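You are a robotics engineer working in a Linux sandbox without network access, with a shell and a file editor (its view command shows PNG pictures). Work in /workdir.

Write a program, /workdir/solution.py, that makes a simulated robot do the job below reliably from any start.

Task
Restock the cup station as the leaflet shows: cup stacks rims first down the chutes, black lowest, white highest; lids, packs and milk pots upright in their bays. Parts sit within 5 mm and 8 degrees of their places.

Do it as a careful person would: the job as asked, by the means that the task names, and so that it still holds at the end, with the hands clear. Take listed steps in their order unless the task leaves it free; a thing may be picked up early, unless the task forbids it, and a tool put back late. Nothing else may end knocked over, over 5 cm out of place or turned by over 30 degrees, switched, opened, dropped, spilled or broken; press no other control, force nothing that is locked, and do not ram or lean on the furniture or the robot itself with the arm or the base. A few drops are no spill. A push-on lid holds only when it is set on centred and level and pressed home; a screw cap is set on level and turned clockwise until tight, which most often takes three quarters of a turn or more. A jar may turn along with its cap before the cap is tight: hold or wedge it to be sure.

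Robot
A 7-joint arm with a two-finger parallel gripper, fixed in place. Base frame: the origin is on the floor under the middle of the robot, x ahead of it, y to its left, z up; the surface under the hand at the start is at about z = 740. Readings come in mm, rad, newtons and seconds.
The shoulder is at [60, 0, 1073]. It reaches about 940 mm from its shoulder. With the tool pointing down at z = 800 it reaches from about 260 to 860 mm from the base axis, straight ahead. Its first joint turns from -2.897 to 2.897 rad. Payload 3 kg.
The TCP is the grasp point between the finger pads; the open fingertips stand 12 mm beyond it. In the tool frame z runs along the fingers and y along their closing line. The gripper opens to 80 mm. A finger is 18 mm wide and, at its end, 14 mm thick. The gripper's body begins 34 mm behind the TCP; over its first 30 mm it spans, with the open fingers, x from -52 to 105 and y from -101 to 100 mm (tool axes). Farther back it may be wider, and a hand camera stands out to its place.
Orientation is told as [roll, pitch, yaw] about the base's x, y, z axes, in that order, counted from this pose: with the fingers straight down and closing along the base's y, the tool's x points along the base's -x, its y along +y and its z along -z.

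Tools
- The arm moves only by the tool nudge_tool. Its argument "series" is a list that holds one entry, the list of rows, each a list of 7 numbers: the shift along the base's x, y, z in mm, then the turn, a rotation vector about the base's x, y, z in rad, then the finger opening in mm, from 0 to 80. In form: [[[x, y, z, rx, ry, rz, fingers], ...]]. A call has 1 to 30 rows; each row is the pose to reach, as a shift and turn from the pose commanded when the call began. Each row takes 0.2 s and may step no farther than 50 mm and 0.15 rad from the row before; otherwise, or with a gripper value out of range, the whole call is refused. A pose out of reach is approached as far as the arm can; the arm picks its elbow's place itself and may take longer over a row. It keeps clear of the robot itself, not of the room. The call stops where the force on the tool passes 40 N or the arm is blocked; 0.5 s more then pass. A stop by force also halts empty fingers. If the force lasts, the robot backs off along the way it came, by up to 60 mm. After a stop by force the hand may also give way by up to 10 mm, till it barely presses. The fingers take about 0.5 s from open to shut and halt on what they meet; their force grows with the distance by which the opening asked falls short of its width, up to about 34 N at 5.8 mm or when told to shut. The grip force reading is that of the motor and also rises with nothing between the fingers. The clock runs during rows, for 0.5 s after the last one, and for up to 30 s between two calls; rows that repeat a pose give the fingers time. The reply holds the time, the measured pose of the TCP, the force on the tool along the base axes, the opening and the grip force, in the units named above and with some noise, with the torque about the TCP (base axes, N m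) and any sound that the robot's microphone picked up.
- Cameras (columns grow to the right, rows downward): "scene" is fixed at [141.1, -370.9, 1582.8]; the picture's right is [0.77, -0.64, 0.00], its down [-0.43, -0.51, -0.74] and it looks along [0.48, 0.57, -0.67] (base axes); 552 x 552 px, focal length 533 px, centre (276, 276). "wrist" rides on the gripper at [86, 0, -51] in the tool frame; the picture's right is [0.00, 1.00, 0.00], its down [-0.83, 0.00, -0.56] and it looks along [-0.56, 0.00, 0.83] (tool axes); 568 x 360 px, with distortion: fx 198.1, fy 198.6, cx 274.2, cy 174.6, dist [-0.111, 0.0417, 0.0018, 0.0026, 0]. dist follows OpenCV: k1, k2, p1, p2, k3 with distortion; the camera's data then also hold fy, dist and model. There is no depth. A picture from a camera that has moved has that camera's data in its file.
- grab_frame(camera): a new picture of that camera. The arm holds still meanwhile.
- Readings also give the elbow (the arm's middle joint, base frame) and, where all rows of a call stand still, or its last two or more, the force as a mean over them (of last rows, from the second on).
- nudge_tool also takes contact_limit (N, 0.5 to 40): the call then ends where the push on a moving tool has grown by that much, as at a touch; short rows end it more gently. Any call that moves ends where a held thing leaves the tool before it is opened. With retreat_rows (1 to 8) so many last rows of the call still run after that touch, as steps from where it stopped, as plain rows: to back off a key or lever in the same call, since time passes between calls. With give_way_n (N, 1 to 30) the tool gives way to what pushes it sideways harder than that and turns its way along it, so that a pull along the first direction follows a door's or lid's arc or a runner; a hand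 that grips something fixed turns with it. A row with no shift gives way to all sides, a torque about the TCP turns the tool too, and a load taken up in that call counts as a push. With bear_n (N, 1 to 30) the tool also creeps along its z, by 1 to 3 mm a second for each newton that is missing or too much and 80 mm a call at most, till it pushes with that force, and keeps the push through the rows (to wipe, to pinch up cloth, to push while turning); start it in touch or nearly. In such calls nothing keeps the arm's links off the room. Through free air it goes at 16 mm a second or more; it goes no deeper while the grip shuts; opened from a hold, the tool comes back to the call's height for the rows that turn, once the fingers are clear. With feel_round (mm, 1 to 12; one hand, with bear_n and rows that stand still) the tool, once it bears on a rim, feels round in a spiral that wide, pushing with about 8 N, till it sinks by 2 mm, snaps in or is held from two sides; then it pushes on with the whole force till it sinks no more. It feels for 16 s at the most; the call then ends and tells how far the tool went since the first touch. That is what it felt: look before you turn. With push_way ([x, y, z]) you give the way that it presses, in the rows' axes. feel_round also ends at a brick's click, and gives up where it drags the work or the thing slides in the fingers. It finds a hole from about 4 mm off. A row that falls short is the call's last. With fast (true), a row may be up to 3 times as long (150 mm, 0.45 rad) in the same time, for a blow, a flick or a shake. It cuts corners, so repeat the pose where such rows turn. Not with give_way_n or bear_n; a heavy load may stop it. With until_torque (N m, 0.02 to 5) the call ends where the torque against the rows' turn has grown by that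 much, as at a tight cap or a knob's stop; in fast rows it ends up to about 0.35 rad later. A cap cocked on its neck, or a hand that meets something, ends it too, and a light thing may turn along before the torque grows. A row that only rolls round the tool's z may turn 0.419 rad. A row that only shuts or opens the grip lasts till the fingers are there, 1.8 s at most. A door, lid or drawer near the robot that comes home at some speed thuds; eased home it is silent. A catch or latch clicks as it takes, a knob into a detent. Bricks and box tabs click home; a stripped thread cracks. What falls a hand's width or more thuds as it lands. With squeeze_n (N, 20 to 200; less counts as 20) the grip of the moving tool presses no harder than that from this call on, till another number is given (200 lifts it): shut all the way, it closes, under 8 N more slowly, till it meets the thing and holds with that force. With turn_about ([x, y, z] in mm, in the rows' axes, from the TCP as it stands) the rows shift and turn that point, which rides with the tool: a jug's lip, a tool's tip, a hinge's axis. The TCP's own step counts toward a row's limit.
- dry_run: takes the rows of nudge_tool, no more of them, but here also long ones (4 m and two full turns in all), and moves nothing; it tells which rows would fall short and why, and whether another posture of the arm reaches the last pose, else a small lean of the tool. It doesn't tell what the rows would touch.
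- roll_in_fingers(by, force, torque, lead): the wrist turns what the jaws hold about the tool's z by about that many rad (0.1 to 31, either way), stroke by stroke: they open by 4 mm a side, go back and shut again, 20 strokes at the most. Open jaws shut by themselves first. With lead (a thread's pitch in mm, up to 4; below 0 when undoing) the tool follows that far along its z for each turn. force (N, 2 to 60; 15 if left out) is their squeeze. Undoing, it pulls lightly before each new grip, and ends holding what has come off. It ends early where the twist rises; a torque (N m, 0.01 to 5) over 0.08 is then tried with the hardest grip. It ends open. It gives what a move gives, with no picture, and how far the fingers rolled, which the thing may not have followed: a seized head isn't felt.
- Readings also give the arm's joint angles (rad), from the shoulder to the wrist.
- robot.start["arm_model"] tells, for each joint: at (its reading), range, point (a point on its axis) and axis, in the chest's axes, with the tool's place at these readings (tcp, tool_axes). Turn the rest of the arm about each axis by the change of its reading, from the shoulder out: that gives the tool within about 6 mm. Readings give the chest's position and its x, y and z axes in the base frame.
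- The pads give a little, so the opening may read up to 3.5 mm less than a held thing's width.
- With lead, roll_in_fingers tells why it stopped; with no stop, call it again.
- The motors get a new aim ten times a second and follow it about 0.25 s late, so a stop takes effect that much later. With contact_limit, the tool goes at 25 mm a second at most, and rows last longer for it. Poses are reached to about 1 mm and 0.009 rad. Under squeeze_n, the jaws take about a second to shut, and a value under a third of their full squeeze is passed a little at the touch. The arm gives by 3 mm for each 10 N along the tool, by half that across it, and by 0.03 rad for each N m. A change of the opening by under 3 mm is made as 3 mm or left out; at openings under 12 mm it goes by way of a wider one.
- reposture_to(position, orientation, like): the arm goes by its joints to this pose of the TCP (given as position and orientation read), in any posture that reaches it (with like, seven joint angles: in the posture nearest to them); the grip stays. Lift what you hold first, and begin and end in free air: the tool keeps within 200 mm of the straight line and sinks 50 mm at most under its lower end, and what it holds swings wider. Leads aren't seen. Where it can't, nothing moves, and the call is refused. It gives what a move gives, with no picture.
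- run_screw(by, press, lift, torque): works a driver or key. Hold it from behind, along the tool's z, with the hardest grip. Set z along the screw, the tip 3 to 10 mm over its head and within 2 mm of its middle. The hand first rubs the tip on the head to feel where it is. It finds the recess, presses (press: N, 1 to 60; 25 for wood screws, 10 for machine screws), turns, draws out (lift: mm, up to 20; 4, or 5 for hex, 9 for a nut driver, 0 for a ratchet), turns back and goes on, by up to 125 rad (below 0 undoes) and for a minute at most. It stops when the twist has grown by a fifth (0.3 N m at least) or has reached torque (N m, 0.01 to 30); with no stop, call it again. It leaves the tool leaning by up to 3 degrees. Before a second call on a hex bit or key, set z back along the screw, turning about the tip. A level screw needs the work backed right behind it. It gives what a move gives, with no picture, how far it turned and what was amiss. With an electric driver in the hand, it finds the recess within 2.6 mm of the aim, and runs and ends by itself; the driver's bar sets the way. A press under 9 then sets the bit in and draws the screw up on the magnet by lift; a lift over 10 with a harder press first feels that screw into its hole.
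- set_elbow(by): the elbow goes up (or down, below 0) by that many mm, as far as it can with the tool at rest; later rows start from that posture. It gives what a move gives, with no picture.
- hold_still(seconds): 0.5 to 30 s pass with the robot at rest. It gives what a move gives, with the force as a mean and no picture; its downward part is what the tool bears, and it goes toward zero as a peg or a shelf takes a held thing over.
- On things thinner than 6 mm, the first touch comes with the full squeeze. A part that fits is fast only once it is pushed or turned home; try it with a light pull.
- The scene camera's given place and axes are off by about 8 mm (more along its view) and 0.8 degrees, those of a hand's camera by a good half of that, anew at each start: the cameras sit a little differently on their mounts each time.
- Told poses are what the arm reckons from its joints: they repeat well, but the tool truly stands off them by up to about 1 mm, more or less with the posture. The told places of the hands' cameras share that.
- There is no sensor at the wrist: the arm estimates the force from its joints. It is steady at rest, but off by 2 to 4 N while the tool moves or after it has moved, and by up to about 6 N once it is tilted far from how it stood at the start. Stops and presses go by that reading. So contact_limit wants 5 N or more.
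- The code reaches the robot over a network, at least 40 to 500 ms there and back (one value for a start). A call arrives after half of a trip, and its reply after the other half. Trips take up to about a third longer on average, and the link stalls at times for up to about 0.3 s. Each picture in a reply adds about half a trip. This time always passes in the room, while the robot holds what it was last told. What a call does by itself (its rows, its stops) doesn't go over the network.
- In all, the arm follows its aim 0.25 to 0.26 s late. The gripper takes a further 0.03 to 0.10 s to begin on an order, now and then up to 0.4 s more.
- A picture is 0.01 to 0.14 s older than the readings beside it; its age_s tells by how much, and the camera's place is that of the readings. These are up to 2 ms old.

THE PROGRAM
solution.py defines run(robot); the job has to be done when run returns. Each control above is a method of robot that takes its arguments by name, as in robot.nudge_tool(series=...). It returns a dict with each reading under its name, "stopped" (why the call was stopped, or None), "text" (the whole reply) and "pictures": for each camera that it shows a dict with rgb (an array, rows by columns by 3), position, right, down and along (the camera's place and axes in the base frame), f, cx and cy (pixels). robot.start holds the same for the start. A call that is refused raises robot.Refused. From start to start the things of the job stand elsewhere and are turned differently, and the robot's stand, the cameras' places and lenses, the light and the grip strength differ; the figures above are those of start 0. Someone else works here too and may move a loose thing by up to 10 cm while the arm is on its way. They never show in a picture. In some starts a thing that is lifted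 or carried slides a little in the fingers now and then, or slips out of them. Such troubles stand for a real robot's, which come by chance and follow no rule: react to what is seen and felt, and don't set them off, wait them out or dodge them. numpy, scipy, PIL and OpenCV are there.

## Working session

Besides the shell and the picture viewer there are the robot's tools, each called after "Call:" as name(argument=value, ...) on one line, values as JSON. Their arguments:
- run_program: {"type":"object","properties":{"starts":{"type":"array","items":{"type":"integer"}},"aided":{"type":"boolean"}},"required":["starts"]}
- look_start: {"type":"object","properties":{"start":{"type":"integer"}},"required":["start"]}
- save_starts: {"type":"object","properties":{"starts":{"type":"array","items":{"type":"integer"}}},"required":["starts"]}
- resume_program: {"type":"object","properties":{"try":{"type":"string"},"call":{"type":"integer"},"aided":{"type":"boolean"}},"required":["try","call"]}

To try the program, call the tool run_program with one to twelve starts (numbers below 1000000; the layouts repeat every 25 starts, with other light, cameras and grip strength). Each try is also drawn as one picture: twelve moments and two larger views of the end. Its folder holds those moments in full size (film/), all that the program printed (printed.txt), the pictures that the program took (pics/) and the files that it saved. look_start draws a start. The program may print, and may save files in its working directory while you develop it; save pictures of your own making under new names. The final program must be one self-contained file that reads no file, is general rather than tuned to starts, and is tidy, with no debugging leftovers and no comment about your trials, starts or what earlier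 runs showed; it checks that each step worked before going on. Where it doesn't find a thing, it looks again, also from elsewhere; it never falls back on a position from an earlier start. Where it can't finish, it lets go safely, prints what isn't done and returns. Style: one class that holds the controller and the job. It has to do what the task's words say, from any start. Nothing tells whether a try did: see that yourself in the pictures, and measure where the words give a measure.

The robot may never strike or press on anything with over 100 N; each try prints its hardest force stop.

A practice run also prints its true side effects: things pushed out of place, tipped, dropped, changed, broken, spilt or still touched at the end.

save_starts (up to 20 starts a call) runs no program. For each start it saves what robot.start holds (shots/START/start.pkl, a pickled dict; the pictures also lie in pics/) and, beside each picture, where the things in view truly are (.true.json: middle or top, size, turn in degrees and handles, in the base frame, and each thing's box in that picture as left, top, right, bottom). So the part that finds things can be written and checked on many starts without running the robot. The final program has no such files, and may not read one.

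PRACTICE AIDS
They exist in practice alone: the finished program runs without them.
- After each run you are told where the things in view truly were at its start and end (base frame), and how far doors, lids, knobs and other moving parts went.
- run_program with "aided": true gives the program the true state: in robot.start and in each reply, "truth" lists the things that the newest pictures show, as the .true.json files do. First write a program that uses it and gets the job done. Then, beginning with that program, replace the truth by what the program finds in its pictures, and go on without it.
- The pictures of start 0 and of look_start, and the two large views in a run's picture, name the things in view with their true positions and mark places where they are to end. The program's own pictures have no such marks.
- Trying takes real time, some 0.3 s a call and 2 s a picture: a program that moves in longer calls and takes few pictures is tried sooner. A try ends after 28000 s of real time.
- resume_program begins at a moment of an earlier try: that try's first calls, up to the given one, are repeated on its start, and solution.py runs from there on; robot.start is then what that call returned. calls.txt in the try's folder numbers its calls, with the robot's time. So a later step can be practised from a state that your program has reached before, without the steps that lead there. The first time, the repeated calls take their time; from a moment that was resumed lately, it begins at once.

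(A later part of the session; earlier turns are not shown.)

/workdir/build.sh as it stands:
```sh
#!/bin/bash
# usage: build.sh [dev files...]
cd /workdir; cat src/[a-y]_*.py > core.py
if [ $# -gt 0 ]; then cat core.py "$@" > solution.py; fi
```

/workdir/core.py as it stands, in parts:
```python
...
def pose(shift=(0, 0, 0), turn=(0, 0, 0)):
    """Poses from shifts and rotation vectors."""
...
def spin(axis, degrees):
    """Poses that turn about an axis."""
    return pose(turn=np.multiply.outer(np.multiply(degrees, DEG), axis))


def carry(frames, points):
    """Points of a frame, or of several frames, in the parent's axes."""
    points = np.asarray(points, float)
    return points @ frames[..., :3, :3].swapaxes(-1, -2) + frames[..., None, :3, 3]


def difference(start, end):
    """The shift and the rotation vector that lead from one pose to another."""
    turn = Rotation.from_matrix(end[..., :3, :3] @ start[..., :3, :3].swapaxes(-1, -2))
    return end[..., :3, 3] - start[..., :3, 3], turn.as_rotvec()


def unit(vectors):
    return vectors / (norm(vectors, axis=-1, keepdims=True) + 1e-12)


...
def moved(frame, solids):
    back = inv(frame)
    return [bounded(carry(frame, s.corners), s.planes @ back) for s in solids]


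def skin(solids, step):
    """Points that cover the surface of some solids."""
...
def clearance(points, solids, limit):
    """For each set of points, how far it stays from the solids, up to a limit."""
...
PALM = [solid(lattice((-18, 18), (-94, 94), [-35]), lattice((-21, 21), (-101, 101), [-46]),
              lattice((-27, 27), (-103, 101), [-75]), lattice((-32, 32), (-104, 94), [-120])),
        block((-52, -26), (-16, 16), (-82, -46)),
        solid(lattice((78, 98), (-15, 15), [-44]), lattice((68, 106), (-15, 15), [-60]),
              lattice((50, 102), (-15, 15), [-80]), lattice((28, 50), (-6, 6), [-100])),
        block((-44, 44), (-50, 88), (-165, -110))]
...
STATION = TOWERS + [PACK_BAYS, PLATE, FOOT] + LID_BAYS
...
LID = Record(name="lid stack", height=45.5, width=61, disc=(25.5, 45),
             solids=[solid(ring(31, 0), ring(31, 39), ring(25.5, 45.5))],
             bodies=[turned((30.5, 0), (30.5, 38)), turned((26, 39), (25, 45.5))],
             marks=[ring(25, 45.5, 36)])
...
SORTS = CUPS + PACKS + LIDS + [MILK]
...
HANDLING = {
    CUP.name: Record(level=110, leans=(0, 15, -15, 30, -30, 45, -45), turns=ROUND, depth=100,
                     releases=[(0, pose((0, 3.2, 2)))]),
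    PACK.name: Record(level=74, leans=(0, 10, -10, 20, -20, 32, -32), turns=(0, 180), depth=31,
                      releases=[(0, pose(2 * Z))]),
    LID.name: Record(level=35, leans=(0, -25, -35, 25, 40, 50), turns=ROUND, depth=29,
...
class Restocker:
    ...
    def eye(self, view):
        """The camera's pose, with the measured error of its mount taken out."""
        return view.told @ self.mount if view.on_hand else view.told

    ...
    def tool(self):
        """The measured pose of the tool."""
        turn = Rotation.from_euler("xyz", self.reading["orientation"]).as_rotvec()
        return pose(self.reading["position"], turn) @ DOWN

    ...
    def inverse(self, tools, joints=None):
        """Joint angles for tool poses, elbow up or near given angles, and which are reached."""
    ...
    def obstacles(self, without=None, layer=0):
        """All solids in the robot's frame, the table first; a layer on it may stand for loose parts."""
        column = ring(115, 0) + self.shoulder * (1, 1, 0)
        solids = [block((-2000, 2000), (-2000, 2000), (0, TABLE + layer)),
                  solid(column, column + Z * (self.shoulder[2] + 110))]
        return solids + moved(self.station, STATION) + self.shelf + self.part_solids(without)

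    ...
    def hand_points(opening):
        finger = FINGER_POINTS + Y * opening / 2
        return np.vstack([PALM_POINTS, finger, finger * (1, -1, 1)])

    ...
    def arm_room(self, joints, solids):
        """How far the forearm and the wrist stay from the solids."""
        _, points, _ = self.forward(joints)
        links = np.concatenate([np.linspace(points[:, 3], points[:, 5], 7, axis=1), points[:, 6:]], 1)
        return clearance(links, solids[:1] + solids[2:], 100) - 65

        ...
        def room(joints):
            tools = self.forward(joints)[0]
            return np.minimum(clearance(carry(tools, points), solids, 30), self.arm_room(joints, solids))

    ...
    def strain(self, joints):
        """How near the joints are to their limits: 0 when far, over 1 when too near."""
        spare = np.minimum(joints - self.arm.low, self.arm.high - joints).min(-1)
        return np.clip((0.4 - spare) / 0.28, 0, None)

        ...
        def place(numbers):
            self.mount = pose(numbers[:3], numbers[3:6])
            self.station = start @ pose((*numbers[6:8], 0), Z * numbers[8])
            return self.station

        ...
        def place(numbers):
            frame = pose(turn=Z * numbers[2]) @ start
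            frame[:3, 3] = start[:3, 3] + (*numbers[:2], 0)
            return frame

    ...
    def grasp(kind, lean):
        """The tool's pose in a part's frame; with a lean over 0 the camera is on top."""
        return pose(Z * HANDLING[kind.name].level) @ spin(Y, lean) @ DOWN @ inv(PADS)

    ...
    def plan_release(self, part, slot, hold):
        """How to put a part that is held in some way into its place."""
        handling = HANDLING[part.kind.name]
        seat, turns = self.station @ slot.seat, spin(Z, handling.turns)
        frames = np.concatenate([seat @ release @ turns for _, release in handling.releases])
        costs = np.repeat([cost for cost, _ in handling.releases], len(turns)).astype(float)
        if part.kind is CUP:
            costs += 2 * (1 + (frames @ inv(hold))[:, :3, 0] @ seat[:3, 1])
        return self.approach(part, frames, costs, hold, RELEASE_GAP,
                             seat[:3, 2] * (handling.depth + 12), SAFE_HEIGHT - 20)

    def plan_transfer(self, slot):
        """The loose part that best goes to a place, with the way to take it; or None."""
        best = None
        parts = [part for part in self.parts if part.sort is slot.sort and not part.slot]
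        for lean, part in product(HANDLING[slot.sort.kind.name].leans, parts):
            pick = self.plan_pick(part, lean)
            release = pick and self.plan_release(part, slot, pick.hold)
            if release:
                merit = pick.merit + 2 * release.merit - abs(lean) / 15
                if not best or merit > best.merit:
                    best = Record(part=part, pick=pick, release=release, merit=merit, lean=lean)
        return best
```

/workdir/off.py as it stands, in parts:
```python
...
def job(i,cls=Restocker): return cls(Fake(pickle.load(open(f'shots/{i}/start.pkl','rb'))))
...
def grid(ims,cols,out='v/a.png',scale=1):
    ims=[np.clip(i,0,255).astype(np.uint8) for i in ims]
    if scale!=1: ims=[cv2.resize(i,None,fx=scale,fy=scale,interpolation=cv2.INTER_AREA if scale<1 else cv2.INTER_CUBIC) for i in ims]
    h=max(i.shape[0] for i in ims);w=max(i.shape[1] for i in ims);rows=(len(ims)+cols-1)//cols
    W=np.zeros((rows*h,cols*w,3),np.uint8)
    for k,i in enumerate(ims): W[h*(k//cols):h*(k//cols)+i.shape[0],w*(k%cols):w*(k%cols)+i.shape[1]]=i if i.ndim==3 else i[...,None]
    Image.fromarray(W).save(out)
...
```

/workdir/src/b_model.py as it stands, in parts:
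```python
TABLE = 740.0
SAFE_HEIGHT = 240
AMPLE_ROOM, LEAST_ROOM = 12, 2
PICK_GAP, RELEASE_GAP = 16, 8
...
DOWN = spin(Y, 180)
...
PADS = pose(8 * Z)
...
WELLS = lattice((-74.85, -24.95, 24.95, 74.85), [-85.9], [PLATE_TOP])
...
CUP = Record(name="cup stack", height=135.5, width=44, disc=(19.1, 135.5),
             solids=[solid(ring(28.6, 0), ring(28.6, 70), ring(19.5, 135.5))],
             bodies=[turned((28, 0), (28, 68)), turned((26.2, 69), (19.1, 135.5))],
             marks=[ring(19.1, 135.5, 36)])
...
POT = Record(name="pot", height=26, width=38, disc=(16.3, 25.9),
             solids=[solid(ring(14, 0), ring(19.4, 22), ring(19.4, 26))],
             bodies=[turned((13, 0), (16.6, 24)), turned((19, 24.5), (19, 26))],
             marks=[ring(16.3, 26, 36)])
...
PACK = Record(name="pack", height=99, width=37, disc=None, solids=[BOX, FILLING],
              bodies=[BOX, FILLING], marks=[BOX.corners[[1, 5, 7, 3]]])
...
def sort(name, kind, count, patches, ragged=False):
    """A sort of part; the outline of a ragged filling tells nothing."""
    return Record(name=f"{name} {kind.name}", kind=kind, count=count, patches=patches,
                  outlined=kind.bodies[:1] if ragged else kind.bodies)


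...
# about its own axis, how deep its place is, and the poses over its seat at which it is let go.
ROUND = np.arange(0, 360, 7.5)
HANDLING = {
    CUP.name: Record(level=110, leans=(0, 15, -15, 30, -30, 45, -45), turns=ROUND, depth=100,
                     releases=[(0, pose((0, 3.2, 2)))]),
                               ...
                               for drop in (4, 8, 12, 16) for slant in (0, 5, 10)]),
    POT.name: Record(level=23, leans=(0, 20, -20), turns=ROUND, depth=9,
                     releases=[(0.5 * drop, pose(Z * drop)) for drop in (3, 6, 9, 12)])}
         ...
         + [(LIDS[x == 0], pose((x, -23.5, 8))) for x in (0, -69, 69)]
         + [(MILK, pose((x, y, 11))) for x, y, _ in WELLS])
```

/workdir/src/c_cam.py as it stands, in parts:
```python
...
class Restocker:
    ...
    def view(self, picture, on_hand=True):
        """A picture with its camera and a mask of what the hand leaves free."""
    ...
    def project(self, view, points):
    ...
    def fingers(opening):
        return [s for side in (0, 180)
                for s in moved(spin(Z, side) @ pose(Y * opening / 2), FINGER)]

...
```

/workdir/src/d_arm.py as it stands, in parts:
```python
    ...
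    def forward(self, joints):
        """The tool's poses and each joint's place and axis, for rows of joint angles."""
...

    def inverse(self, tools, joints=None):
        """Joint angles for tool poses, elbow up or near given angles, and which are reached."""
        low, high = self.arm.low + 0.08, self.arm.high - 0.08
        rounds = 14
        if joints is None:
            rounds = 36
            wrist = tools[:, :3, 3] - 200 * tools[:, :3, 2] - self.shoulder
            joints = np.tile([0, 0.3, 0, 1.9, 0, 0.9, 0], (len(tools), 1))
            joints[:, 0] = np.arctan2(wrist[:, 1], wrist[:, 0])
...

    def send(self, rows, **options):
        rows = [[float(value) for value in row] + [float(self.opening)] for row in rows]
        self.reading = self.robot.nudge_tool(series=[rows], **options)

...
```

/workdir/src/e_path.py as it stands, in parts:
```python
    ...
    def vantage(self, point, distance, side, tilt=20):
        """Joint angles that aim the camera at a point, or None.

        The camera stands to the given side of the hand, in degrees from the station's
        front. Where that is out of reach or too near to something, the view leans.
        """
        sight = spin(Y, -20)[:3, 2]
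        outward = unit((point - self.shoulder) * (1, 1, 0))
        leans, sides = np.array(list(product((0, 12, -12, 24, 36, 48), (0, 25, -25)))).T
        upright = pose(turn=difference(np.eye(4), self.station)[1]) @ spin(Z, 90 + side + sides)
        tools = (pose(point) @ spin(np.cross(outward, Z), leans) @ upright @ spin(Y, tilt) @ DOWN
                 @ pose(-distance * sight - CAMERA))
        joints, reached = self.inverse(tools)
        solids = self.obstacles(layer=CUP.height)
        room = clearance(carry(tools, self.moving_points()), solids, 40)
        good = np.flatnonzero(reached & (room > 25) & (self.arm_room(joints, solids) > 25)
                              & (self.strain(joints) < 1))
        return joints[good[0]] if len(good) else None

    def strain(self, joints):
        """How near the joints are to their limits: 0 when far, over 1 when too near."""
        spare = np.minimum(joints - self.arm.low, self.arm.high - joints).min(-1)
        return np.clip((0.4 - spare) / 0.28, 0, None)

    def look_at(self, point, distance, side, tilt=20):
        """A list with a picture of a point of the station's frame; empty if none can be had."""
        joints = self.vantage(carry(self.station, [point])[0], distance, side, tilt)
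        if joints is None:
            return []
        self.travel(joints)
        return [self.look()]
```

```bash
cd /workdir && cat > p2.py <<'E'
from off import *
cal=pickle.load(open('cal.pkl','rb'))
def load(i):
    j=job(i); j.mount,j.station=cal[i]; ps,j.shelf=pickle.load(open(f'v/parts{i}.pkl','rb'))
    for n,p in ps:
        so=[s for s in SORTS if s.name==n][0]; j.parts.append(Record(kind=so.kind,sort=so,pose=p,slot=None,score=1))
    return j
def fill(j,n):
    for sl in j.slots[:n]:
        c=[p for p in j.parts if p.sort is sl.sort and not p.slot]
        if c: p=c[0]; p.slot=sl; sl.part=p; p.pose=j.station@sl.seat
if __name__=='__main__':
  for i in range(1,13):
    j=load(i); print(i,'shoulder in station',carry(inv(j.station),[j.shoulder])[0].round())
  print(j.arm.low,j.arm.high)
  for i,n in ((1,3),(1,13),(1,18),(9,3),(9,18),(2,13)):
    j=load(i); fill(j,n); sl=j.slots[n]; p=[p for p in j.parts if p.sort is sl.sort and not p.slot][0]; H=HANDLING[p.kind.name]
    seat=j.station@sl.seat; frames=np.concatenate([seat@r@spin(Z,H.turns) for _,r in H.releases]); hand=j.hand_points(p.kind.width+8); S=j.obstacles(p)
    for lean in H.leans:
        T=frames@j.grasp(p.kind,lean); room=clearance(carry(T,hand),S,12); k=np.flatnonzero(room>2)
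        if not len(k): print(i,n,lean,'no room',room.max()); continue
        o=[]
        for w in (0*Z,seat[:3,2]*(H.depth+12),seat[:3,2]*(H.depth+12)+Z*100):
            q,ok=j.inverse(pose(w)@T[k]); o.append((int(ok.sum()),int((ok&(j.strain(q)<1)).sum()),int((ok&(j.arm_room(q,S)>2)).sum())))
        print(i,n,lean,len(k),room.max().round(1),o,bool(j.plan_release(p,sl,inv(j.grasp(p.kind,lean)))))
E
OMP_NUM_THREADS=1 python3 p2.py
```

```text
1 shoulder in station [ 277. -467.  333.]
2 shoulder in station [ 193. -446.  333.]
3 shoulder in station [ 228. -485.  333.]
4 shoulder in station [ 258. -530.  333.]
5 shoulder in station [ 242. -501.  333.]
6 shoulder in station [  -7. -532.  333.]
7 shoulder in station [ 289. -474.  333.]
8 shoulder in station [-107. -531.  333.]
9 shoulder in station [ 150. -414.  333.]
10 shoulder in station [ 183. -511.  333.]
11 shoulder in station [ -67. -577.  333.]
12 shoulder in station [  -7. -533.  333.]
[-2.86 -1.73 -2.86  0.1  -2.86 -0.58 -3.65] [2.86 1.73 2.86 3.04 2.86 3.12 2.08]
1 3 0 48 12.0 [(35, 32, 35), (28, 0, 28), (0, 0, 0)] False
1 3 15 48 12.0 [(24, 22, 24), (9, 1, 9), (6, 0, 6)] False
1 3 -15 48 12.0 [(12, 12, 12), (9, 9, 9), (2, 0, 2)] False
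1 3 30 48 12.0 [(40, 37, 40), (7, 1, 7), (18, 3, 18)] False
1 3 -30 48 12.0 [(26, 21, 26), (1, 1, 1), (17, 3, 17)] False
1 3 45 48 12.0 [(42, 39, 42), (25, 13, 25), (24, 19, 24)] True
1 3 -45 31 6.8 [(13, 13, 13), (13, 11, 13), (16, 12, 16)] True
1 13 0 no room -5.101964266177362
1 13 -25 no room -1.1624482015727153
1 13 -35 6 4.0 [(0, 0, 0), (0, 0, 0), (6, 4, 6)] False
1 13 25 no room -1.1624482015727153
1 13 40 7 5.0 [(0, 0, 0), (0, 0, 0), (4, 4, 4)] False
1 13 50 8 6.4 [(0, 0, 0), (0, 0, 0), (1, 1, 1)] False
1 18 0 4 2.7 [(4, 4, 4), (4, 4, 4), (4, 4, 4)] True
1 18 20 4 4.5 [(4, 4, 4), (4, 4, 4), (4, 4, 4)] True
1 18 -20 4 4.5 [(4, 4, 4), (4, 1, 4), (4, 4, 4)] True
9 3 0 48 12.0 [(0, 0, 0), (0, 0, 0), (0, 0, 0)] False
9 3 15 48 12.0 [(10, 4, 10), (0, 0, 0), (0, 0, 0)] False
9 3 -15 48 12.0 [(1, 1, 1), (0, 0, 0), (0, 0, 0)] False
9 3 30 48 12.0 [(14, 0, 14), (0, 0, 0), (0, 0, 0)] False
9 3 -30 47 9.5 [(7, 0, 7), (0, 0, 0), (0, 0, 0)] False
9 3 45 48 12.0 [(29, 17, 29), (1, 0, 1), (17, 0, 17)] False
9 3 -45 33 6.8 [(15, 5, 15), (0, 0, 0), (9, 0, 9)] False
9 18 0 4 2.7 [(4, 4, 4), (4, 4, 4), (4, 4, 4)] False
9 18 20 4 4.5 [(4, 4, 4), (4, 4, 4), (2, 0, 2)] False
9 18 -20 4 4.5 [(3, 1, 3), (1, 0, 1), (2, 0, 2)] False
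2 13 0 no room -5.1019642661774185
2 13 -25 no room -1.1624482015726016
2 13 -35 6 4.0 [(0, 0, 0), (0, 0, 0), (5, 1, 5)] False
2 13 25 no room -1.1624482015726016
2 13 40 7 5.0 [(0, 0, 0), (0, 0, 0), (0, 0, 0)] False
2 13 50 8 6.4 [(0, 0, 0), (0, 0, 0), (0, 0, 0)] False
```

```bash
cd /workdir && cat > p3.py <<'E'
from p2 import *
rng=np.random.default_rng(0)
j=load(1); print(j.arm.points,j.arm.axes,j.arm.rest,j.arm.tool)
def full(j,T,n=60):
    q=rng.uniform(j.arm.low,j.arm.high,(n,7)); TT=np.tile(T,(n,1,1))
    for _ in range(5): q,ok=j.inverse(TT,q)
    return q[ok]
for i,n,lean in ((1,13,50),(1,13,-35),(2,13,50),(9,3,0),(9,3,30),(9,3,45),(9,3,-30)):
    j=load(i); fill(j,n); sl=j.slots[n]; p=[p for p in j.parts if p.sort is sl.sort and not p.slot][0]; H=HANDLING[p.kind.name]
    seat=j.station@sl.seat; frames=np.concatenate([seat@r@spin(Z,H.turns) for _,r in H.releases]); hand=j.hand_points(p.kind.width+8); S=j.obstacles(p)
    T=frames@j.grasp(p.kind,lean); room=clearance(carry(T,hand),S,12)
    ks=[room.argmax()] if p.kind is LID else [6,12,18,30,36,42]
    for k in ks:
      for w in ((0*Z,) if p.kind is LID else ())+(seat[:3,2]*(H.depth+12),):
        q=full(j,pose(w)@T[k]); sp=np.minimum(q-j.arm.low,j.arm.high-q).min(1); o=np.argsort(-sp)[:1]
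        print(i,n,lean,k,'z',(T[k][:3,2]@j.station[:3,:3]),'x',(T[k][:3,0]@j.station[:3,:3]),len(q),q[o],sp[o],j.arm_room(q[o],S) if len(q) else '')
E
OMP_NUM_THREADS=1 python3 p3.py
```

```text
[[  59.9    0.1 1073. ]
 [  59.9    0.1 1073. ]
 [-113.9  -54.6 1331.2]
 [ -49.3  -35.4 1378.7]
 [ 313.8   75.4 1277.8]
 [ 313.8   75.4 1277.8]
 [ 397.9  101.2 1170.8]] [[ 0.    0.    1.  ]
 [-0.3   0.95  0.  ]
 [-0.55 -0.17  0.82]
 [-0.29  0.96  0.01]
 [ 0.85  0.26 -0.45]
 [-0.29  0.96  0.  ]
 [-0.    0.   -1.  ]] [ 0.3  -0.61 -0.01  2.66 -0.01  1.1   0.3 ] [[  -1.     0.    -0.   397.8]
 [   0.     1.     0.   101.3]
 [   0.     0.    -1.  1070.8]
 [   0.     0.     0.     1. ]]
1 13 50 568 z [-0.38  0.76 -0.52] x [-0.32  0.42  0.85] 0 [] [] 
1 13 50 568 z [-0.38  0.76 -0.52] x [-0.32  0.42  0.85] 24 [[-0.34  0.58  0.94  2.42 -2.73  0.78 -0.77]] [0.14] [35.]
1 13 -35 400 z [-0.29  0.63 -0.72] x [ 0.41 -0.6  -0.69] 26 [[-0.61  1.07  1.14  2.35 -2.46  0.87  1.71]] [0.36] [32.39]
1 13 -35 400 z [-0.29  0.63 -0.72] x [ 0.41 -0.6  -0.69] 22 [[-1.07 -1.14  1.97  2.3   2.36  0.46 -1.34]] [0.5] [35.]
2 13 50 568 z [-0.38  0.76 -0.52] x [-0.32  0.42  0.85] 0 [] [] 
2 13 50 568 z [-0.38  0.76 -0.52] x [-0.32  0.42  0.85] 0 [] [] 
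9 3 0 6 z [ 0.    0.71 -0.71] x [-0.71 -0.5  -0.5 ] 0 [] [] 
9 3 0 12 z [ 0.    0.71 -0.71] x [-0.   -0.71 -0.71] 0 [] [] 
9 3 0 18 z [-0.    0.71 -0.71] x [ 0.71 -0.5  -0.5 ] 0 [] [] 
9 3 0 30 z [-0.    0.71 -0.71] x [0.71 0.5  0.5 ] 0 [] [] 
9 3 0 36 z [ 0.    0.71 -0.71] x [0.   0.71 0.71] 0 [] [] 
9 3 0 42 z [ 0.    0.71 -0.71] x [-0.71  0.5   0.5 ] 0 [] [] 
9 3 30 6 z [-0.35  0.36 -0.86] x [-0.61 -0.79 -0.08] 10 [[ 0.35 -0.4  -1.01  2.83 -2.72 -0.48 -3.51]] [0.1] [35.]
9 3 30 12 z [-0.    0.26 -0.97] x [-0.   -0.97 -0.26] 1 [[ 0.43 -0.42 -0.38  2.82  2.77 -0.48 -2.78]] [0.09] [35.]
9 3 30 18 z [ 0.35  0.36 -0.86] x [ 0.61 -0.79 -0.08] 3 [[-0.86 -0.79  0.87  2.91 -2.57 -0.43  1.98]] [0.1] [35.]
9 3 30 30 z [ 0.35  0.86 -0.36] x [0.61 0.08 0.79] 0 [] [] 
9 3 30 36 z [ 0.    0.97 -0.26] x [0.   0.26 0.97] 0 [] [] 
9 3 30 42 z [-0.35  0.86 -0.36] x [-0.61  0.08  0.79] 0 [] [] 
9 3 45 6 z [-0.5   0.15 -0.85] x [-0.5  -0.85  0.15] 0 [] [] 
9 3 45 12 z [-0.  0. -1.] x [-0. -1. -0.] 0 [] [] 
9 3 45 18 z [ 0.5   0.15 -0.85] x [ 0.5  -0.85  0.15] 0 [] [] 
9 3 45 30 z [ 0.5   0.85 -0.15] x [ 0.5  -0.15  0.85] 0 [] [] 
9 3 45 36 z [ 0.  1. -0.] x [0. 0. 1.] 0 [] [] 
9 3 45 42 z [-0.5   0.85 -0.15] x [-0.5  -0.15  0.85] 12 [[ 0.3  -1.6  -1.97  2.92  2.52 -0.44 -1.92]] [0.12] [35.]
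9 3 -30 6 z [ 0.35  0.86 -0.36] x [-0.61 -0.08 -0.79] 0 [] [] 
9 3 -30 12 z [ 0.    0.97 -0.26] x [-0.   -0.26 -0.97] 0 [] [] 
9 3 -30 18 z [-0.35  0.86 -0.36] x [ 0.61 -0.08 -0.79] 0 [] [] 
9 3 -30 30 z [-0.35  0.36 -0.86] x [0.61 0.79 0.08] 5 [[ 0.72 -0.73 -1.05  2.82  2.78 -0.47  0.66]] [0.08] [35.]
9 3 -30 36 z [-0.    0.26 -0.97] x [0.   0.97 0.26] 7 [[-2.63  0.44  2.71  2.82  2.7  -0.49  0.46]] [0.08] [35.]
9 3 -30 42 z [ 0.35  0.36 -0.86] x [-0.61  0.79  0.08] 10 [[-0.34 -0.44  0.83  2.9   2.67 -0.41  0.24]] [0.14] [35.]
```

```bash
cd /workdir && python3 - <<'E'
s=open('src/d_arm.py').read()
a=s.index("    def inverse(self"); b=s.index("    def send(self")
s=s[:a]+'''    def inverse(self, tools, joints, rounds=14):
        """Joint angles near given ones for some tool poses, and which of them are reached."""
        low, high = self.arm.low + 0.06, self.arm.high - 0.06
        joints = first = np.clip(np.broadcast_to(joints, (len(tools), 7)), low, high)
        for left in range(rounds, 0, -1):
            reached, points, axes = self.forward(joints)
            shift, turn = difference(reached, tools)
            error = np.c_[shift / 300, turn]
            levers = np.cross(axes, reached[:, None, :3, 3] - points) / 300
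            jacobian = np.concatenate([levers, axes], 2).swapaxes(1, 2)
            ease = np.clip(np.minimum(joints - low, high - joints) / 0.25, 0.02, 1)
            weighted = jacobian * (ease * [1, 1, 0.3, 1, 1, 1, 1])[:, None]
            wish = np.zeros_like(joints)
            if left > 9:
                wish += (np.maximum(low + 0.35 - joints, 0) - np.maximum(joints - high + 0.35, 0)) / 2
                wish[:, 2] += 0.15 * (first - joints)[:, 2]
            wanted = error[..., None] - jacobian @ wish[..., None]
            pull = np.linalg.solve(weighted @ jacobian.swapaxes(1, 2) + 1e-3 * np.eye(6), wanted)
            step = wish + (weighted.swapaxes(1, 2) @ pull)[..., 0]
            step /= np.maximum(1, 2 * np.abs(step).max(1, keepdims=True))
            joints = np.clip(joints + step, low, high)
        return joints, norm(error, axis=1) < 0.003

    def postures(self, tools, elbow=0):
        """Joint angles for tool poses, with the elbow up, or out to one side and the wrist turned over."""
        wrist = tools[:, :3, 3] - 200 * tools[:, :3, 2] - self.shoulder
        seed = [-elbow, 0.7, 1.1 * elbow, 2.3, -2.2 * elbow, 0.8, 0] if elbow else [0, 0.3, 0, 1.9, 0, 0.9, 0]
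        joints = np.tile(seed, (len(tools), 1))
        joints[:, 0] += np.arctan2(wrist[:, 1], wrist[:, 0])
        rest = inv(self.forward(joints)[0]) @ tools
        roll = np.arctan2(rest[:, 1, 0] - rest[:, 0, 1], rest[:, 0, 0] + rest[:, 1, 1])
        least = (self.arm.low[6] + self.arm.high[6]) / 2 - np.pi
        joints[:, 6] = (roll - least) % (2 * np.pi) + least
        return self.inverse(tools, joints, 30)

    def strain(self, joints):
        """How near the joints are to their limits: 0 when far, over 1 when too near."""
        spare = np.minimum(joints - self.arm.low, self.arm.high - joints).min(-1)
        return np.clip((0.4 - spare) / 0.3, 0, None)

'''+s[b:]
open('src/d_arm.py','w').write(s)
s=open('src/e_path.py').read()
a=s.index("    def strain(self"); b=s.index("    def look_at(self")
s=s[:a]+s[b:]
s=s.replace("joints, reached = self.inverse(tools)\n","joints, reached = self.postures(tools)\n")
open('src/e_path.py','w').write(s)
s=open('src/b_model.py').read()
s=s.replace("leans=(0, 15, -15, 30, -30, 45, -45)","leans=(0, 15, 30, 45, -15, -30, 60, 75)")
s=s.replace("leans=(0, 20, -20), turns=ROUND","leans=(0, 20, -20, 35, -35), turns=ROUND")
s=s.replace("ROUND = np.arange(0, 360, 7.5)","ROUND = np.arange(0, 360, 6)")
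s=s.replace("for x, y, _ in WELLS])","for x, y, _ in WELLS[[0, 3, 1, 2]]])")
s=s.replace("SAFE_HEIGHT = 240\n","SAFE_HEIGHT = 215\n")
open('src/b_model.py','w').write(s)
E
cat > src/h_plan.py <<'E'

    # ----- planning -----

    @staticmethod
    def grasp(level, lean):
        """The tool's pose in a part's frame; with a lean over 0 the camera is on top."""
        return pose(Z * level) @ spin(Y, lean) @ DOWN @ inv(PADS)

    def approach(self, part, frames, costs, hold, opening, back):
        """The best way to bring the hand to a part in one of some poses, or None.

        The hand comes down from a safe height and covers the last stretch against the
        vector back. Room counts for a way; its cost and strained joints count against it.
        """
        solids, hand = self.obstacles(part), self.hand_points(opening)
        both = np.vstack([hand, carry(hold, skin(part.kind.solids, 12))])
        tools = frames @ inv(hold)
        room = clearance(carry(tools, hand), solids, AMPLE_ROOM)
        ranks = np.flatnonzero(room > LEAST_ROOM)
        ranks = ranks[np.argsort((costs - room)[ranks], kind="stable")][:90]
        best = None
        for elbow, drift in product((0, 1, -1), (0, 0.7, -0.7)):
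            handicap = 4 * abs(elbow) + abs(drift)
            if not len(ranks) or best and best.merit > (room - costs)[ranks[0]] - handicap - 1:
                continue
            if not drift:
                angles, within = self.postures(tools[ranks], elbow)
                within &= self.strain(angles) < 1
            rows, joints = ranks[within], angles[within]
            if not len(rows):
                continue
            least, strain = room[rows], self.strain(joints)
            rise = TABLE + SAFE_HEIGHT - back[2] - carry(tools[rows], both)[..., 2].min(1)
            outward = unit((tools[rows, :3, 3] - self.shoulder) * (1, 1, 0))
            climb = np.maximum(rise, 0)[:, None] * (Z + drift * outward)
            ways = [back * share for share in np.linspace(0, 1, 6)]
            ways += [back + climb * share for share in (0.07, 0.15, 0.27, 0.4, 0.55, 0.75, 1)]
            for step, way in enumerate(ways):
                stops = pose(way) @ tools[rows]
                gaps = clearance(carry(stops, hand if step < 6 else both), solids, AMPLE_ROOM)
                least = np.minimum(least, gaps + step / 4)
                if step in (0, 5, 9, 12):
                    joints, reached = self.inverse(stops, joints)
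                    strain = np.maximum(strain, self.strain(joints))
                    least = np.where(reached, np.minimum(least, self.arm_room(joints, solids)), -1)
            merit = least - costs[rows] - 5 * strain - handicap
            for k in np.flatnonzero((least > LEAST_ROOM) & (strain < 1)):
                if not best or merit[k] > best.merit:
                    best = Record(frame=frames[rows[k]], hold=hold, opening=opening, back=back,
                                  high=stops[k], joints=joints[k], room=least[k], merit=merit[k])
        return best

    def plan_pick(self, part, lean, level=None, skew=0):
        """How to take a part from the table; a pack may be taken askew to get it out."""
        handling = HANDLING[part.kind.name]
        hold = inv(spin(Z, skew) @ self.grasp(level or handling.level, lean))
        return self.approach(part, part.pose @ spin(Z, handling.turns), np.zeros(len(handling.turns)),
                             hold, part.kind.width + PICK_GAP, 50 * Z)

    def plan_release(self, part, slot, hold):
        """How to put a part that is held in some way into its place."""
        handling = HANDLING[part.kind.name]
        seat, turns = self.station @ slot.seat, spin(Z, handling.turns)
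        frames = np.concatenate([seat @ release @ turns for _, release in handling.releases])
        costs = np.repeat([cost for cost, _ in handling.releases], len(turns)).astype(float)
        if part.kind is CUP:
            costs += 2 * (1 + (frames @ inv(hold))[:, :3, 0] @ seat[:3, 1])
        return self.approach(part, frames, costs, hold, part.kind.width + RELEASE_GAP,
                             seat[:3, 2] * (handling.depth + 12))

    def plan_transfer(self, slot):
        """The loose part that best goes to a place, with the way to take it; or None."""
        best, handling = None, HANDLING[slot.sort.kind.name]
        parts = [part for part in self.parts if part.sort is slot.sort and not part.slot]
        for lean in handling.leans:
            if not parts or best and best.merit > 3 * AMPLE_ROOM - abs(lean) / 15 - 3:
                break
            release = self.plan_release(parts[0], slot, inv(self.grasp(handling.level, lean)))
            for part in parts if release else []:
                pick = self.plan_pick(part, lean)
                merit = pick and pick.merit + 2 * release.merit - abs(lean) / 15
                if pick and (not best or merit > best.merit):
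                    best = Record(part=part, pick=pick, release=release, merit=merit, lean=lean)
        return best

    def plan_rescue(self, part):
        """Any way to take a part that cannot go straight to its place, or None."""
        skews = (0, 90, 15, 75, 105, 165, 30, 60, 120, 150, 45, 135) if part.kind is PACK else (0,)
        levels = (74, 86) if part.kind is PACK else (None,)
        best = None
        for skew, level, lean in product(skews, levels, (0, 20, -20, 40, -40, 60, 80)):
            cost = abs((skew + 45) % 90 - 45) / 6 + (level == 86) + abs(lean) / 40
            if not best or best[0] < AMPLE_ROOM - cost - 2:
                pick = self.plan_pick(part, lean, level, skew)
                if pick and (not best or pick.merit - cost > best[0]):
                    best = pick.merit - cost, pick
                    pick.tag = (skew, level, lean)
        return best and best[1]
E
./build.sh
cat > p1.py <<'E'
from p2 import *
for i in map(int,sys.argv[1:]):
    j=load(i)
    t=time.time(); out=[]
    for sl in j.slots:
        b=j.plan_transfer(sl)
        f=lambda a:f'{a.room:.0f}'+('F' if abs(a.joints[4])>1.6 else '')
        if not b:
            c=[p for p in j.parts if p.sort is sl.sort and not p.slot]
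            if not c: out.append('none'); continue
            rs=[(j.plan_rescue(p),p) for p in c]; r,p=max(rs,key=lambda e:e[0].merit if e[0] else -99)
            H=HANDLING[p.kind.name]; rel=[l for l in H.leans if j.plan_release(p,sl,inv(j.grasp(H.level,l)))]
            out.append('\n   FAIL'+str(carry(inv(j.station),[p.pose[:3,3]])[0,:2].round())+(f'{r.tag}{f(r)}' if r else ' NO RESCUE')+('' if rel else ' NO RELEASE'))
        else:
            p=b.part; d=inv(j.station@sl.seat)@b.release.frame
            out.append(f'{b.lean}:{f(b.pick)}/{f(b.release)}'+(f'd{d[2,3]:.0f}' if p.kind in (LID,POT) else ''))
        p.slot=sl; sl.part=p; p.pose=j.station@sl.seat
    print(i,round(time.time()-t),' '.join(out),flush=True)
E
export OMP_NUM_THREADS=1; (python3 p1.py 1 2 3 4 5 6 > v/p1a.txt 2>&1 &  python3 p1.py 7 8 9 10 11 12 > v/p1b.txt 2>&1; wait); cat v/p1a.txt v/p1b.txt
```

```text
Still running in the background as job /tmp/bash_jobs.1000/b03fa104150a (pid 2667).
```

```bash
cd /workdir; cat v/p1a.txt v/p1b.txt
```

```text
1 89 30:12/12 15:12/12 15:12/12 30:7/5F 30:6/12 30:12/12 -10:12/11 0:12/11 10:12/10 
   FAIL[277. -71.](90, 74, 0)12 20:12/9 -10:12/9 40:11/11d16 -35:12/3Fd13 50:12/8d21 -20:12/8d12 35:12/10d12 0:12/6d12 -20:12/5d12
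2 211 15:12/11 0:12/12 15:12/12 45:5/12 45:12/12 45:12/12 -10:12/11 32:12/10 0:12/10 10:12/9 10:12/9 -10:12/9 -25:12/11d12 -35:12/2Fd15 50:8/8Fd21 -20:12/8d12 35:12/10d12 0:12/6d12 -20:12/4d12
3 85 15:12/10 15:12/12 15:12/12 15:6/6F 45:11/12 30:12/12 -10:12/11 0:12/10 0:12/10 0:12/9 20:12/9 
   FAIL[258. 107.](15, 74, 40)11 -25:12/11d12 -35:12/2d15 50:12/8Fd21 -20:12/8d12 35:12/10d12 0:12/6d12 0:12/6d12
4 91 30:7/12 15:12/12 0:12/12 
   FAIL[-293.  104.](0, None, -20)4 
   FAIL[-416.   79.](0, None, -40)8 15:12/12 -10:12/11 0:12/10 0:12/10 
   FAIL[187. 147.] NO RESCUE 20:12/9 
   FAIL[247. 132.](150, 74, 80)11 -25:12/11d12 -35:12/3Fd13 50:12/8d21 -20:12/8d12 35:12/8d6 0:12/6d12 0:12/6d12
7 79 15:11/12 15:12/12 15:12/12 30:3/9 
   FAIL[-426.   99.] NO RESCUE 30:12/12 -10:12/11 
   FAIL[175. 143.] NO RESCUE 0:12/10 -10:12/7 20:12/9 
   FAIL[273. 177.](90, 74, 20)12 -25:12/11d12 -35:12/3Fd13 50:12/8d21 -20:12/8d12 35:12/10d12 20:12/5d12 0:12/6d12
8 127 45:12/12 45:12/12 30:12/12 0:12/12 0:12/12 0:12/12 
   FAIL[268.  71.](90, 74, -20)12 
   FAIL[220. 156.] NO RESCUE 0:12/8 
   FAIL[273. 256.] NO RESCUE 0:12/9 -10:12/9 -25:12/11d12 50:12/6Fd21 40:12/4Fd19 -35:9/10d12 -20:12/8d12 -20:12/6d12 -20:12/5d12
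9 116 30:12/12 15:12/12 15:12/12 
   FAIL[-308.  210.](0, None, 0)12 60:12/10 60:12/12 -10:12/12 32:12/10 0:12/9 
   FAIL[143. 151.] NO RESCUE 20:12/9 -10:12/8 40:12/11Fd16 -35:12/2Fd15 50:12/8Fd21 35:12/10Fd9 35:12/10d12 20:12/3d12 
   FAIL[ 140. -183.](0, None, 40)6
10 87 15:12/12 15:9/12 15:12/12 30:12/12 
   FAIL[-367.  207.] NO RESCUE 30:12/12 -20:6/12 
   FAIL[163. 152.] NO RESCUE 0:12/9 0:12/9 20:11/9 
   FAIL[260. -73.](90, 74, -20)12 -25:12/11d12 -35:12/2d15 50:12/8Fd21 -20:12/8d12 35:12/10d12 20:12/5d12 -20:12/5d12
11 138 45:10/12 15:12/12 15:12/12 30:10/12 15:12/12 0:12/12 -10:12/12 
   FAIL[331. 224.](75, 86, -40)7 0:12/7 0:8/8 0:12/8 -10:12/9 -25:12/12d16 50:12/4Fd13 40:12/4Fd19 -20:12/8d12 -20:12/8d12 -20:12/6d12 -20:12/5d12
```

```bash
cd /workdir; kill -- -$(cat /tmp/bash_jobs.1000/b03fa104150a/pid); cat > p4.py <<'E'
from p2 import *
ims=[]
def draw(j,i,sc=0.42):
    im=np.full((int(1080*sc),int(1200*sc),3),255,np.uint8); B=inv(j.station)
    P=lambda p:((carry(B,p)[:,:2]*(1,-1)+(600,430))*sc).astype(np.int32)
    for s in j.shelf[:2]: cv2.polylines(im,[cv2.convexHull(P(s.corners))],True,(200,120,0),1)
    for s in j.shelf[4:]: cv2.polylines(im,[cv2.convexHull(P(s.corners))],True,(120,120,120),1)
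    for s in moved(j.station,STATION): cv2.polylines(im,[cv2.convexHull(P(s.corners))],True,(0,0,0),1)
    col={'black':(0,0,0),'brown':(140,80,20),'white':(200,200,200),'stirrer':(160,160,120),'sugar':(230,200,0),'coffee':(0,0,200),'milk':(80,160,255)}
    for p in j.parts: cv2.fillConvexPoly(im,cv2.convexHull(P(carry(p.pose,p.kind.solids[0].corners))),col[p.sort.name.split()[0]])
    c=P(j.shoulder[None])[0]
    for r in (115,250,800): cv2.circle(im,tuple(map(int,c)),int(r*sc),(255,0,0),1)
    cv2.putText(im,str(i),(5,20),0,0.7,(255,0,0),2); return im
if __name__=='__main__':
    grid([draw(load(i),i) for i in range(1,13)],4)
    for i in range(1,13):
        j=load(i); print(i,carry(inv(j.station),j.shelf[0].corners[[1,5]])[:,:2].round().ravel())
E
python3 p4.py
```

```text
1 [-211.  115.  241.  123.]
2 [-251.  152.  201.  172.]
3 [-228.  171.  224.  155.]
4 [-216.  163.  236.  163.]
5 [-224.  136.  228.  160.]
6 [-226.  178.  226.  178.]
7 [-226.  178.  226.  178.]
8 [-228.  180.  224.  176.]
9 [-226.  178.  226.  178.]
10 [-232.  184.  220.  180.]
11 [-220.  188.  232.  176.]
12 [-226.  178.  226.  178.]
```

View /workdir/v/a.png

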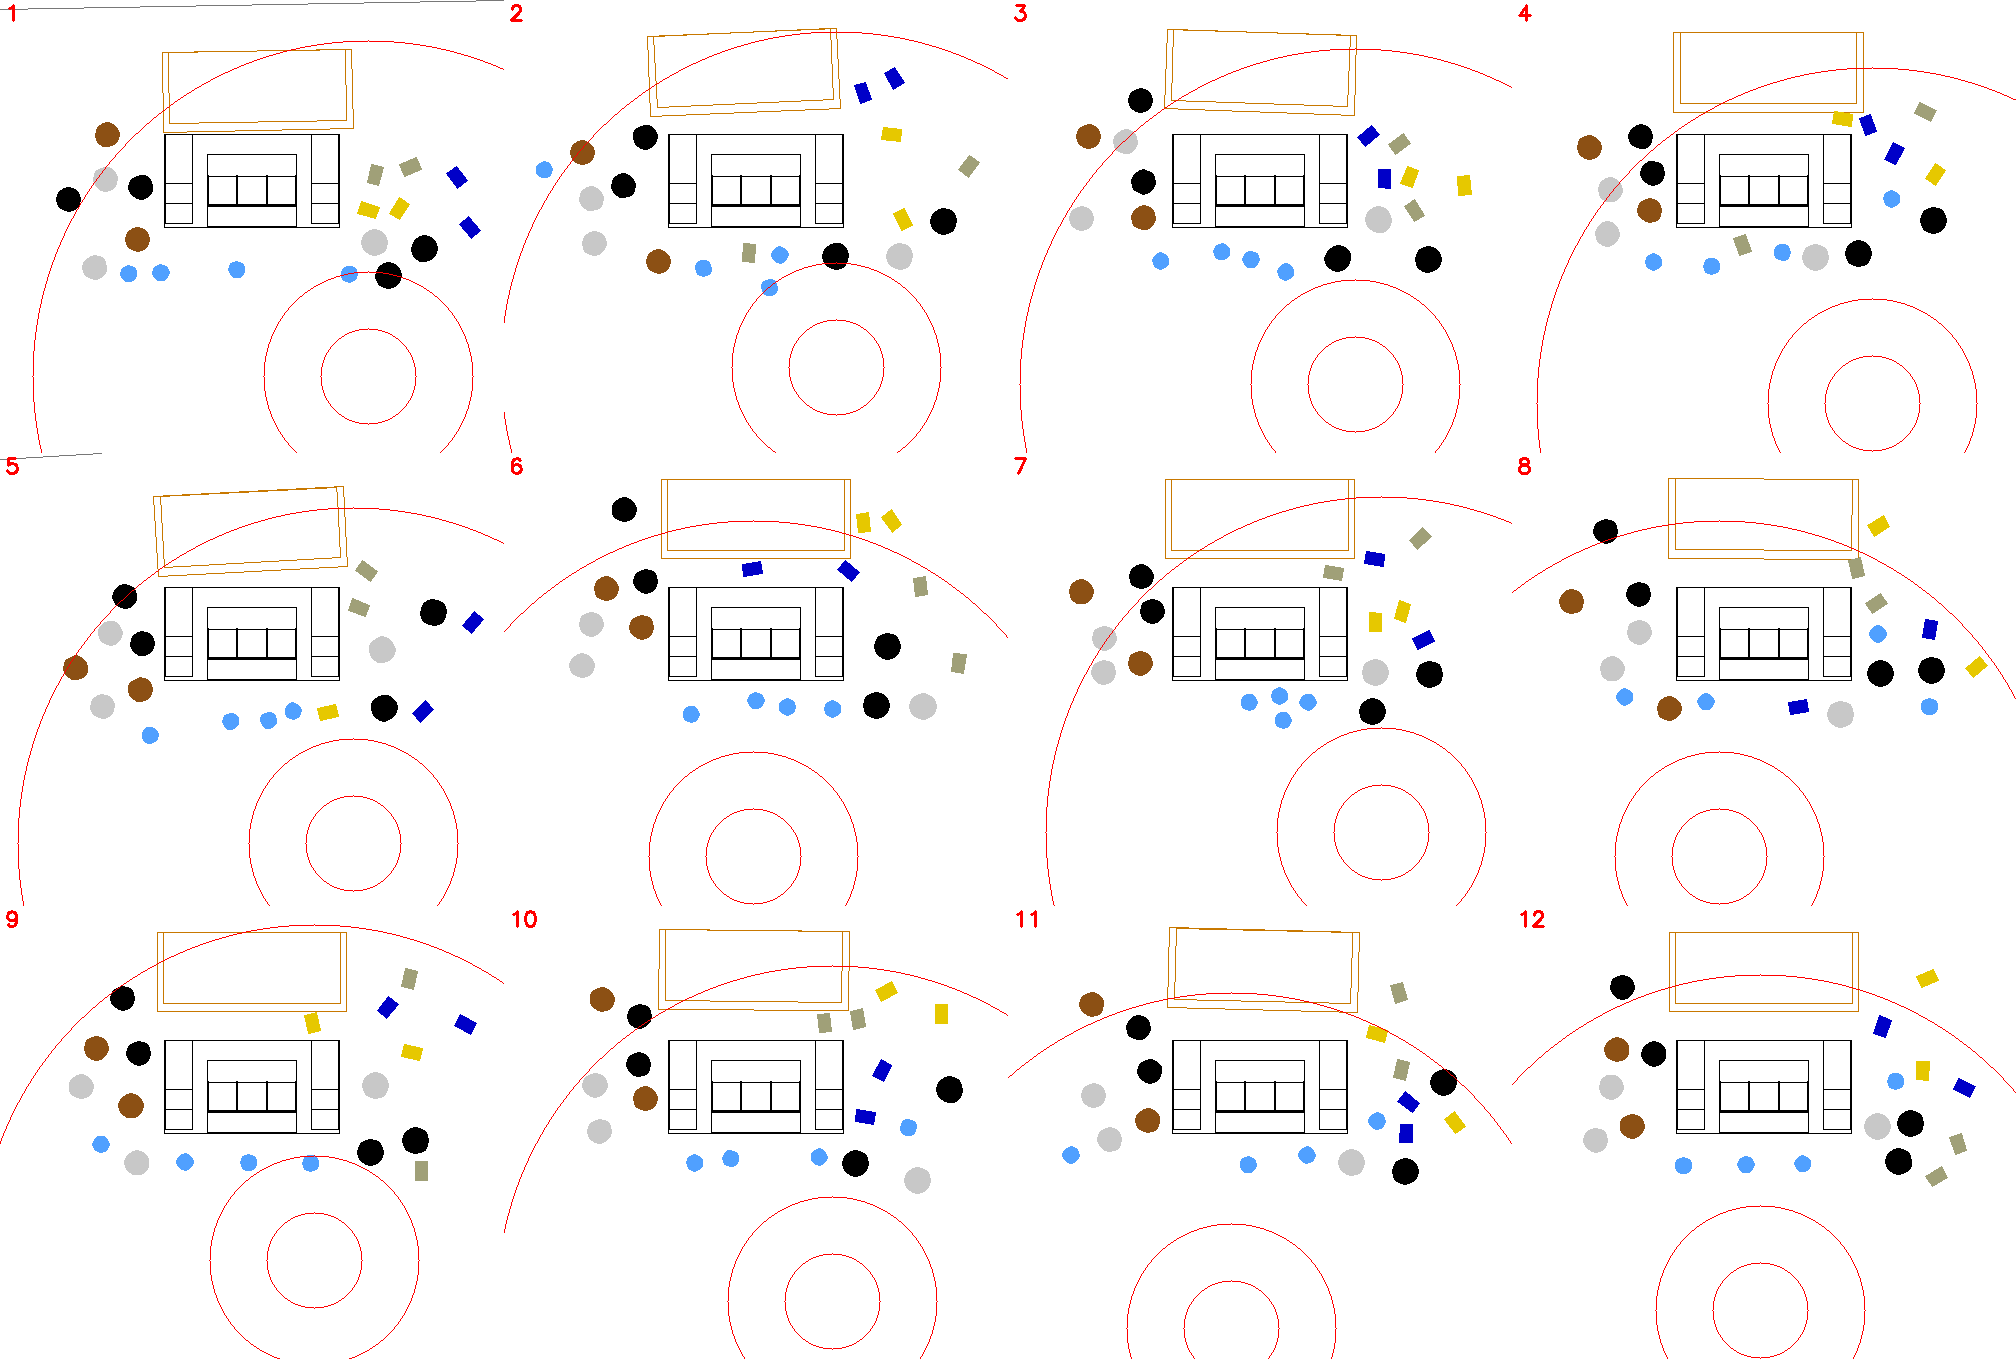

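```bash
cd /workdir; ls runs/00[5-8]_start0/pics/*scene.png runs/008_start0/film | head -40; cat > p5.py <<'E'
from off import *
ims=[]
for i in range(32):
    j=job(i); p=j.robot.start['pictures']['scene']; v=j.view(p,False); T=j.tool()
    c=j.project(v,carry(T,[(0,0,-70)]))[0]; d=norm(T[:3,3]-v.told[:3,3])
    if (c>70).all() and (c<480).all(): ims.append((d,i,j,v,T,c))
ims.sort(key=lambda e:e[0]); out=[]
for d,i,j,v,T,c in ims[:8]:
    r=int(150*v.focus[0]/d); s=220/r
    M=np.array([[s,0,220-s*c[0]],[0,s,220-s*c[1]]]); im=cv2.warpAffine(v.rgb,M,(440,440),flags=cv2.INTER_CUBIC); im=np.clip(255*(np.clip(im,0,255)/255)**0.6,0,255).astype(np.uint8); im2=im.copy()
    for so in moved(T,PALM+j.fingers(80)):
        P=(j.project(v,so.corners)@M[:,:2].T+M[:,2]).astype(np.int32); cv2.polylines(im2,[cv2.convexHull(P)],True,(255,0,0),1)
    out+= [im,im2]; print(i,round(d),carry(inv(T),[v.told[:3,3]]).round())
grid(out,4)
E
python3 p5.py
```

```text
runs/005_start0/pics/000_scene.png
runs/005_start0/pics/039_scene.png
runs/006_start0/pics/000_scene.png
runs/006_start0/pics/061_scene.png
runs/006_start0/pics/064_scene.png
runs/006_start0/pics/067_scene.png
runs/006_start0/pics/070_scene.png
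runs/007_start0/pics/000_scene.png
runs/007_start0/pics/003_scene.png
runs/007_start0/pics/007_scene.png
runs/007_start0/pics/012_scene.png
runs/007_start0/pics/016_scene.png
runs/007_start0/pics/020_scene.png
runs/007_start0/pics/023_scene.png
runs/007_start0/pics/026_scene.png
runs/007_start0/pics/029_scene.png
runs/008_start0/pics/000_scene.png
runs/008_start0/pics/200_scene.png

runs/008_start0/film:
00_0s.png
01_18s.png
02_34s.png
03_54s.png
04_70s.png
05_87s.png
06_106s.png
07_125s.png
08_149s.png
09_176s.png
10_210s.png
11_227s.png
18 771 [[ 347. -601. -335.]]
24 814 [[ 610.  301. -446.]]
0 849 [[ 198. -674. -477.]]
14 876 [[ 269. -724. -414.]]
3 920 [[ 250. -808. -361.]]
20 923 [[ 759. -295. -434.]]
23 926 [[ 182. -606. -676.]]
7 944 [[-641.  358. -594.]]
```

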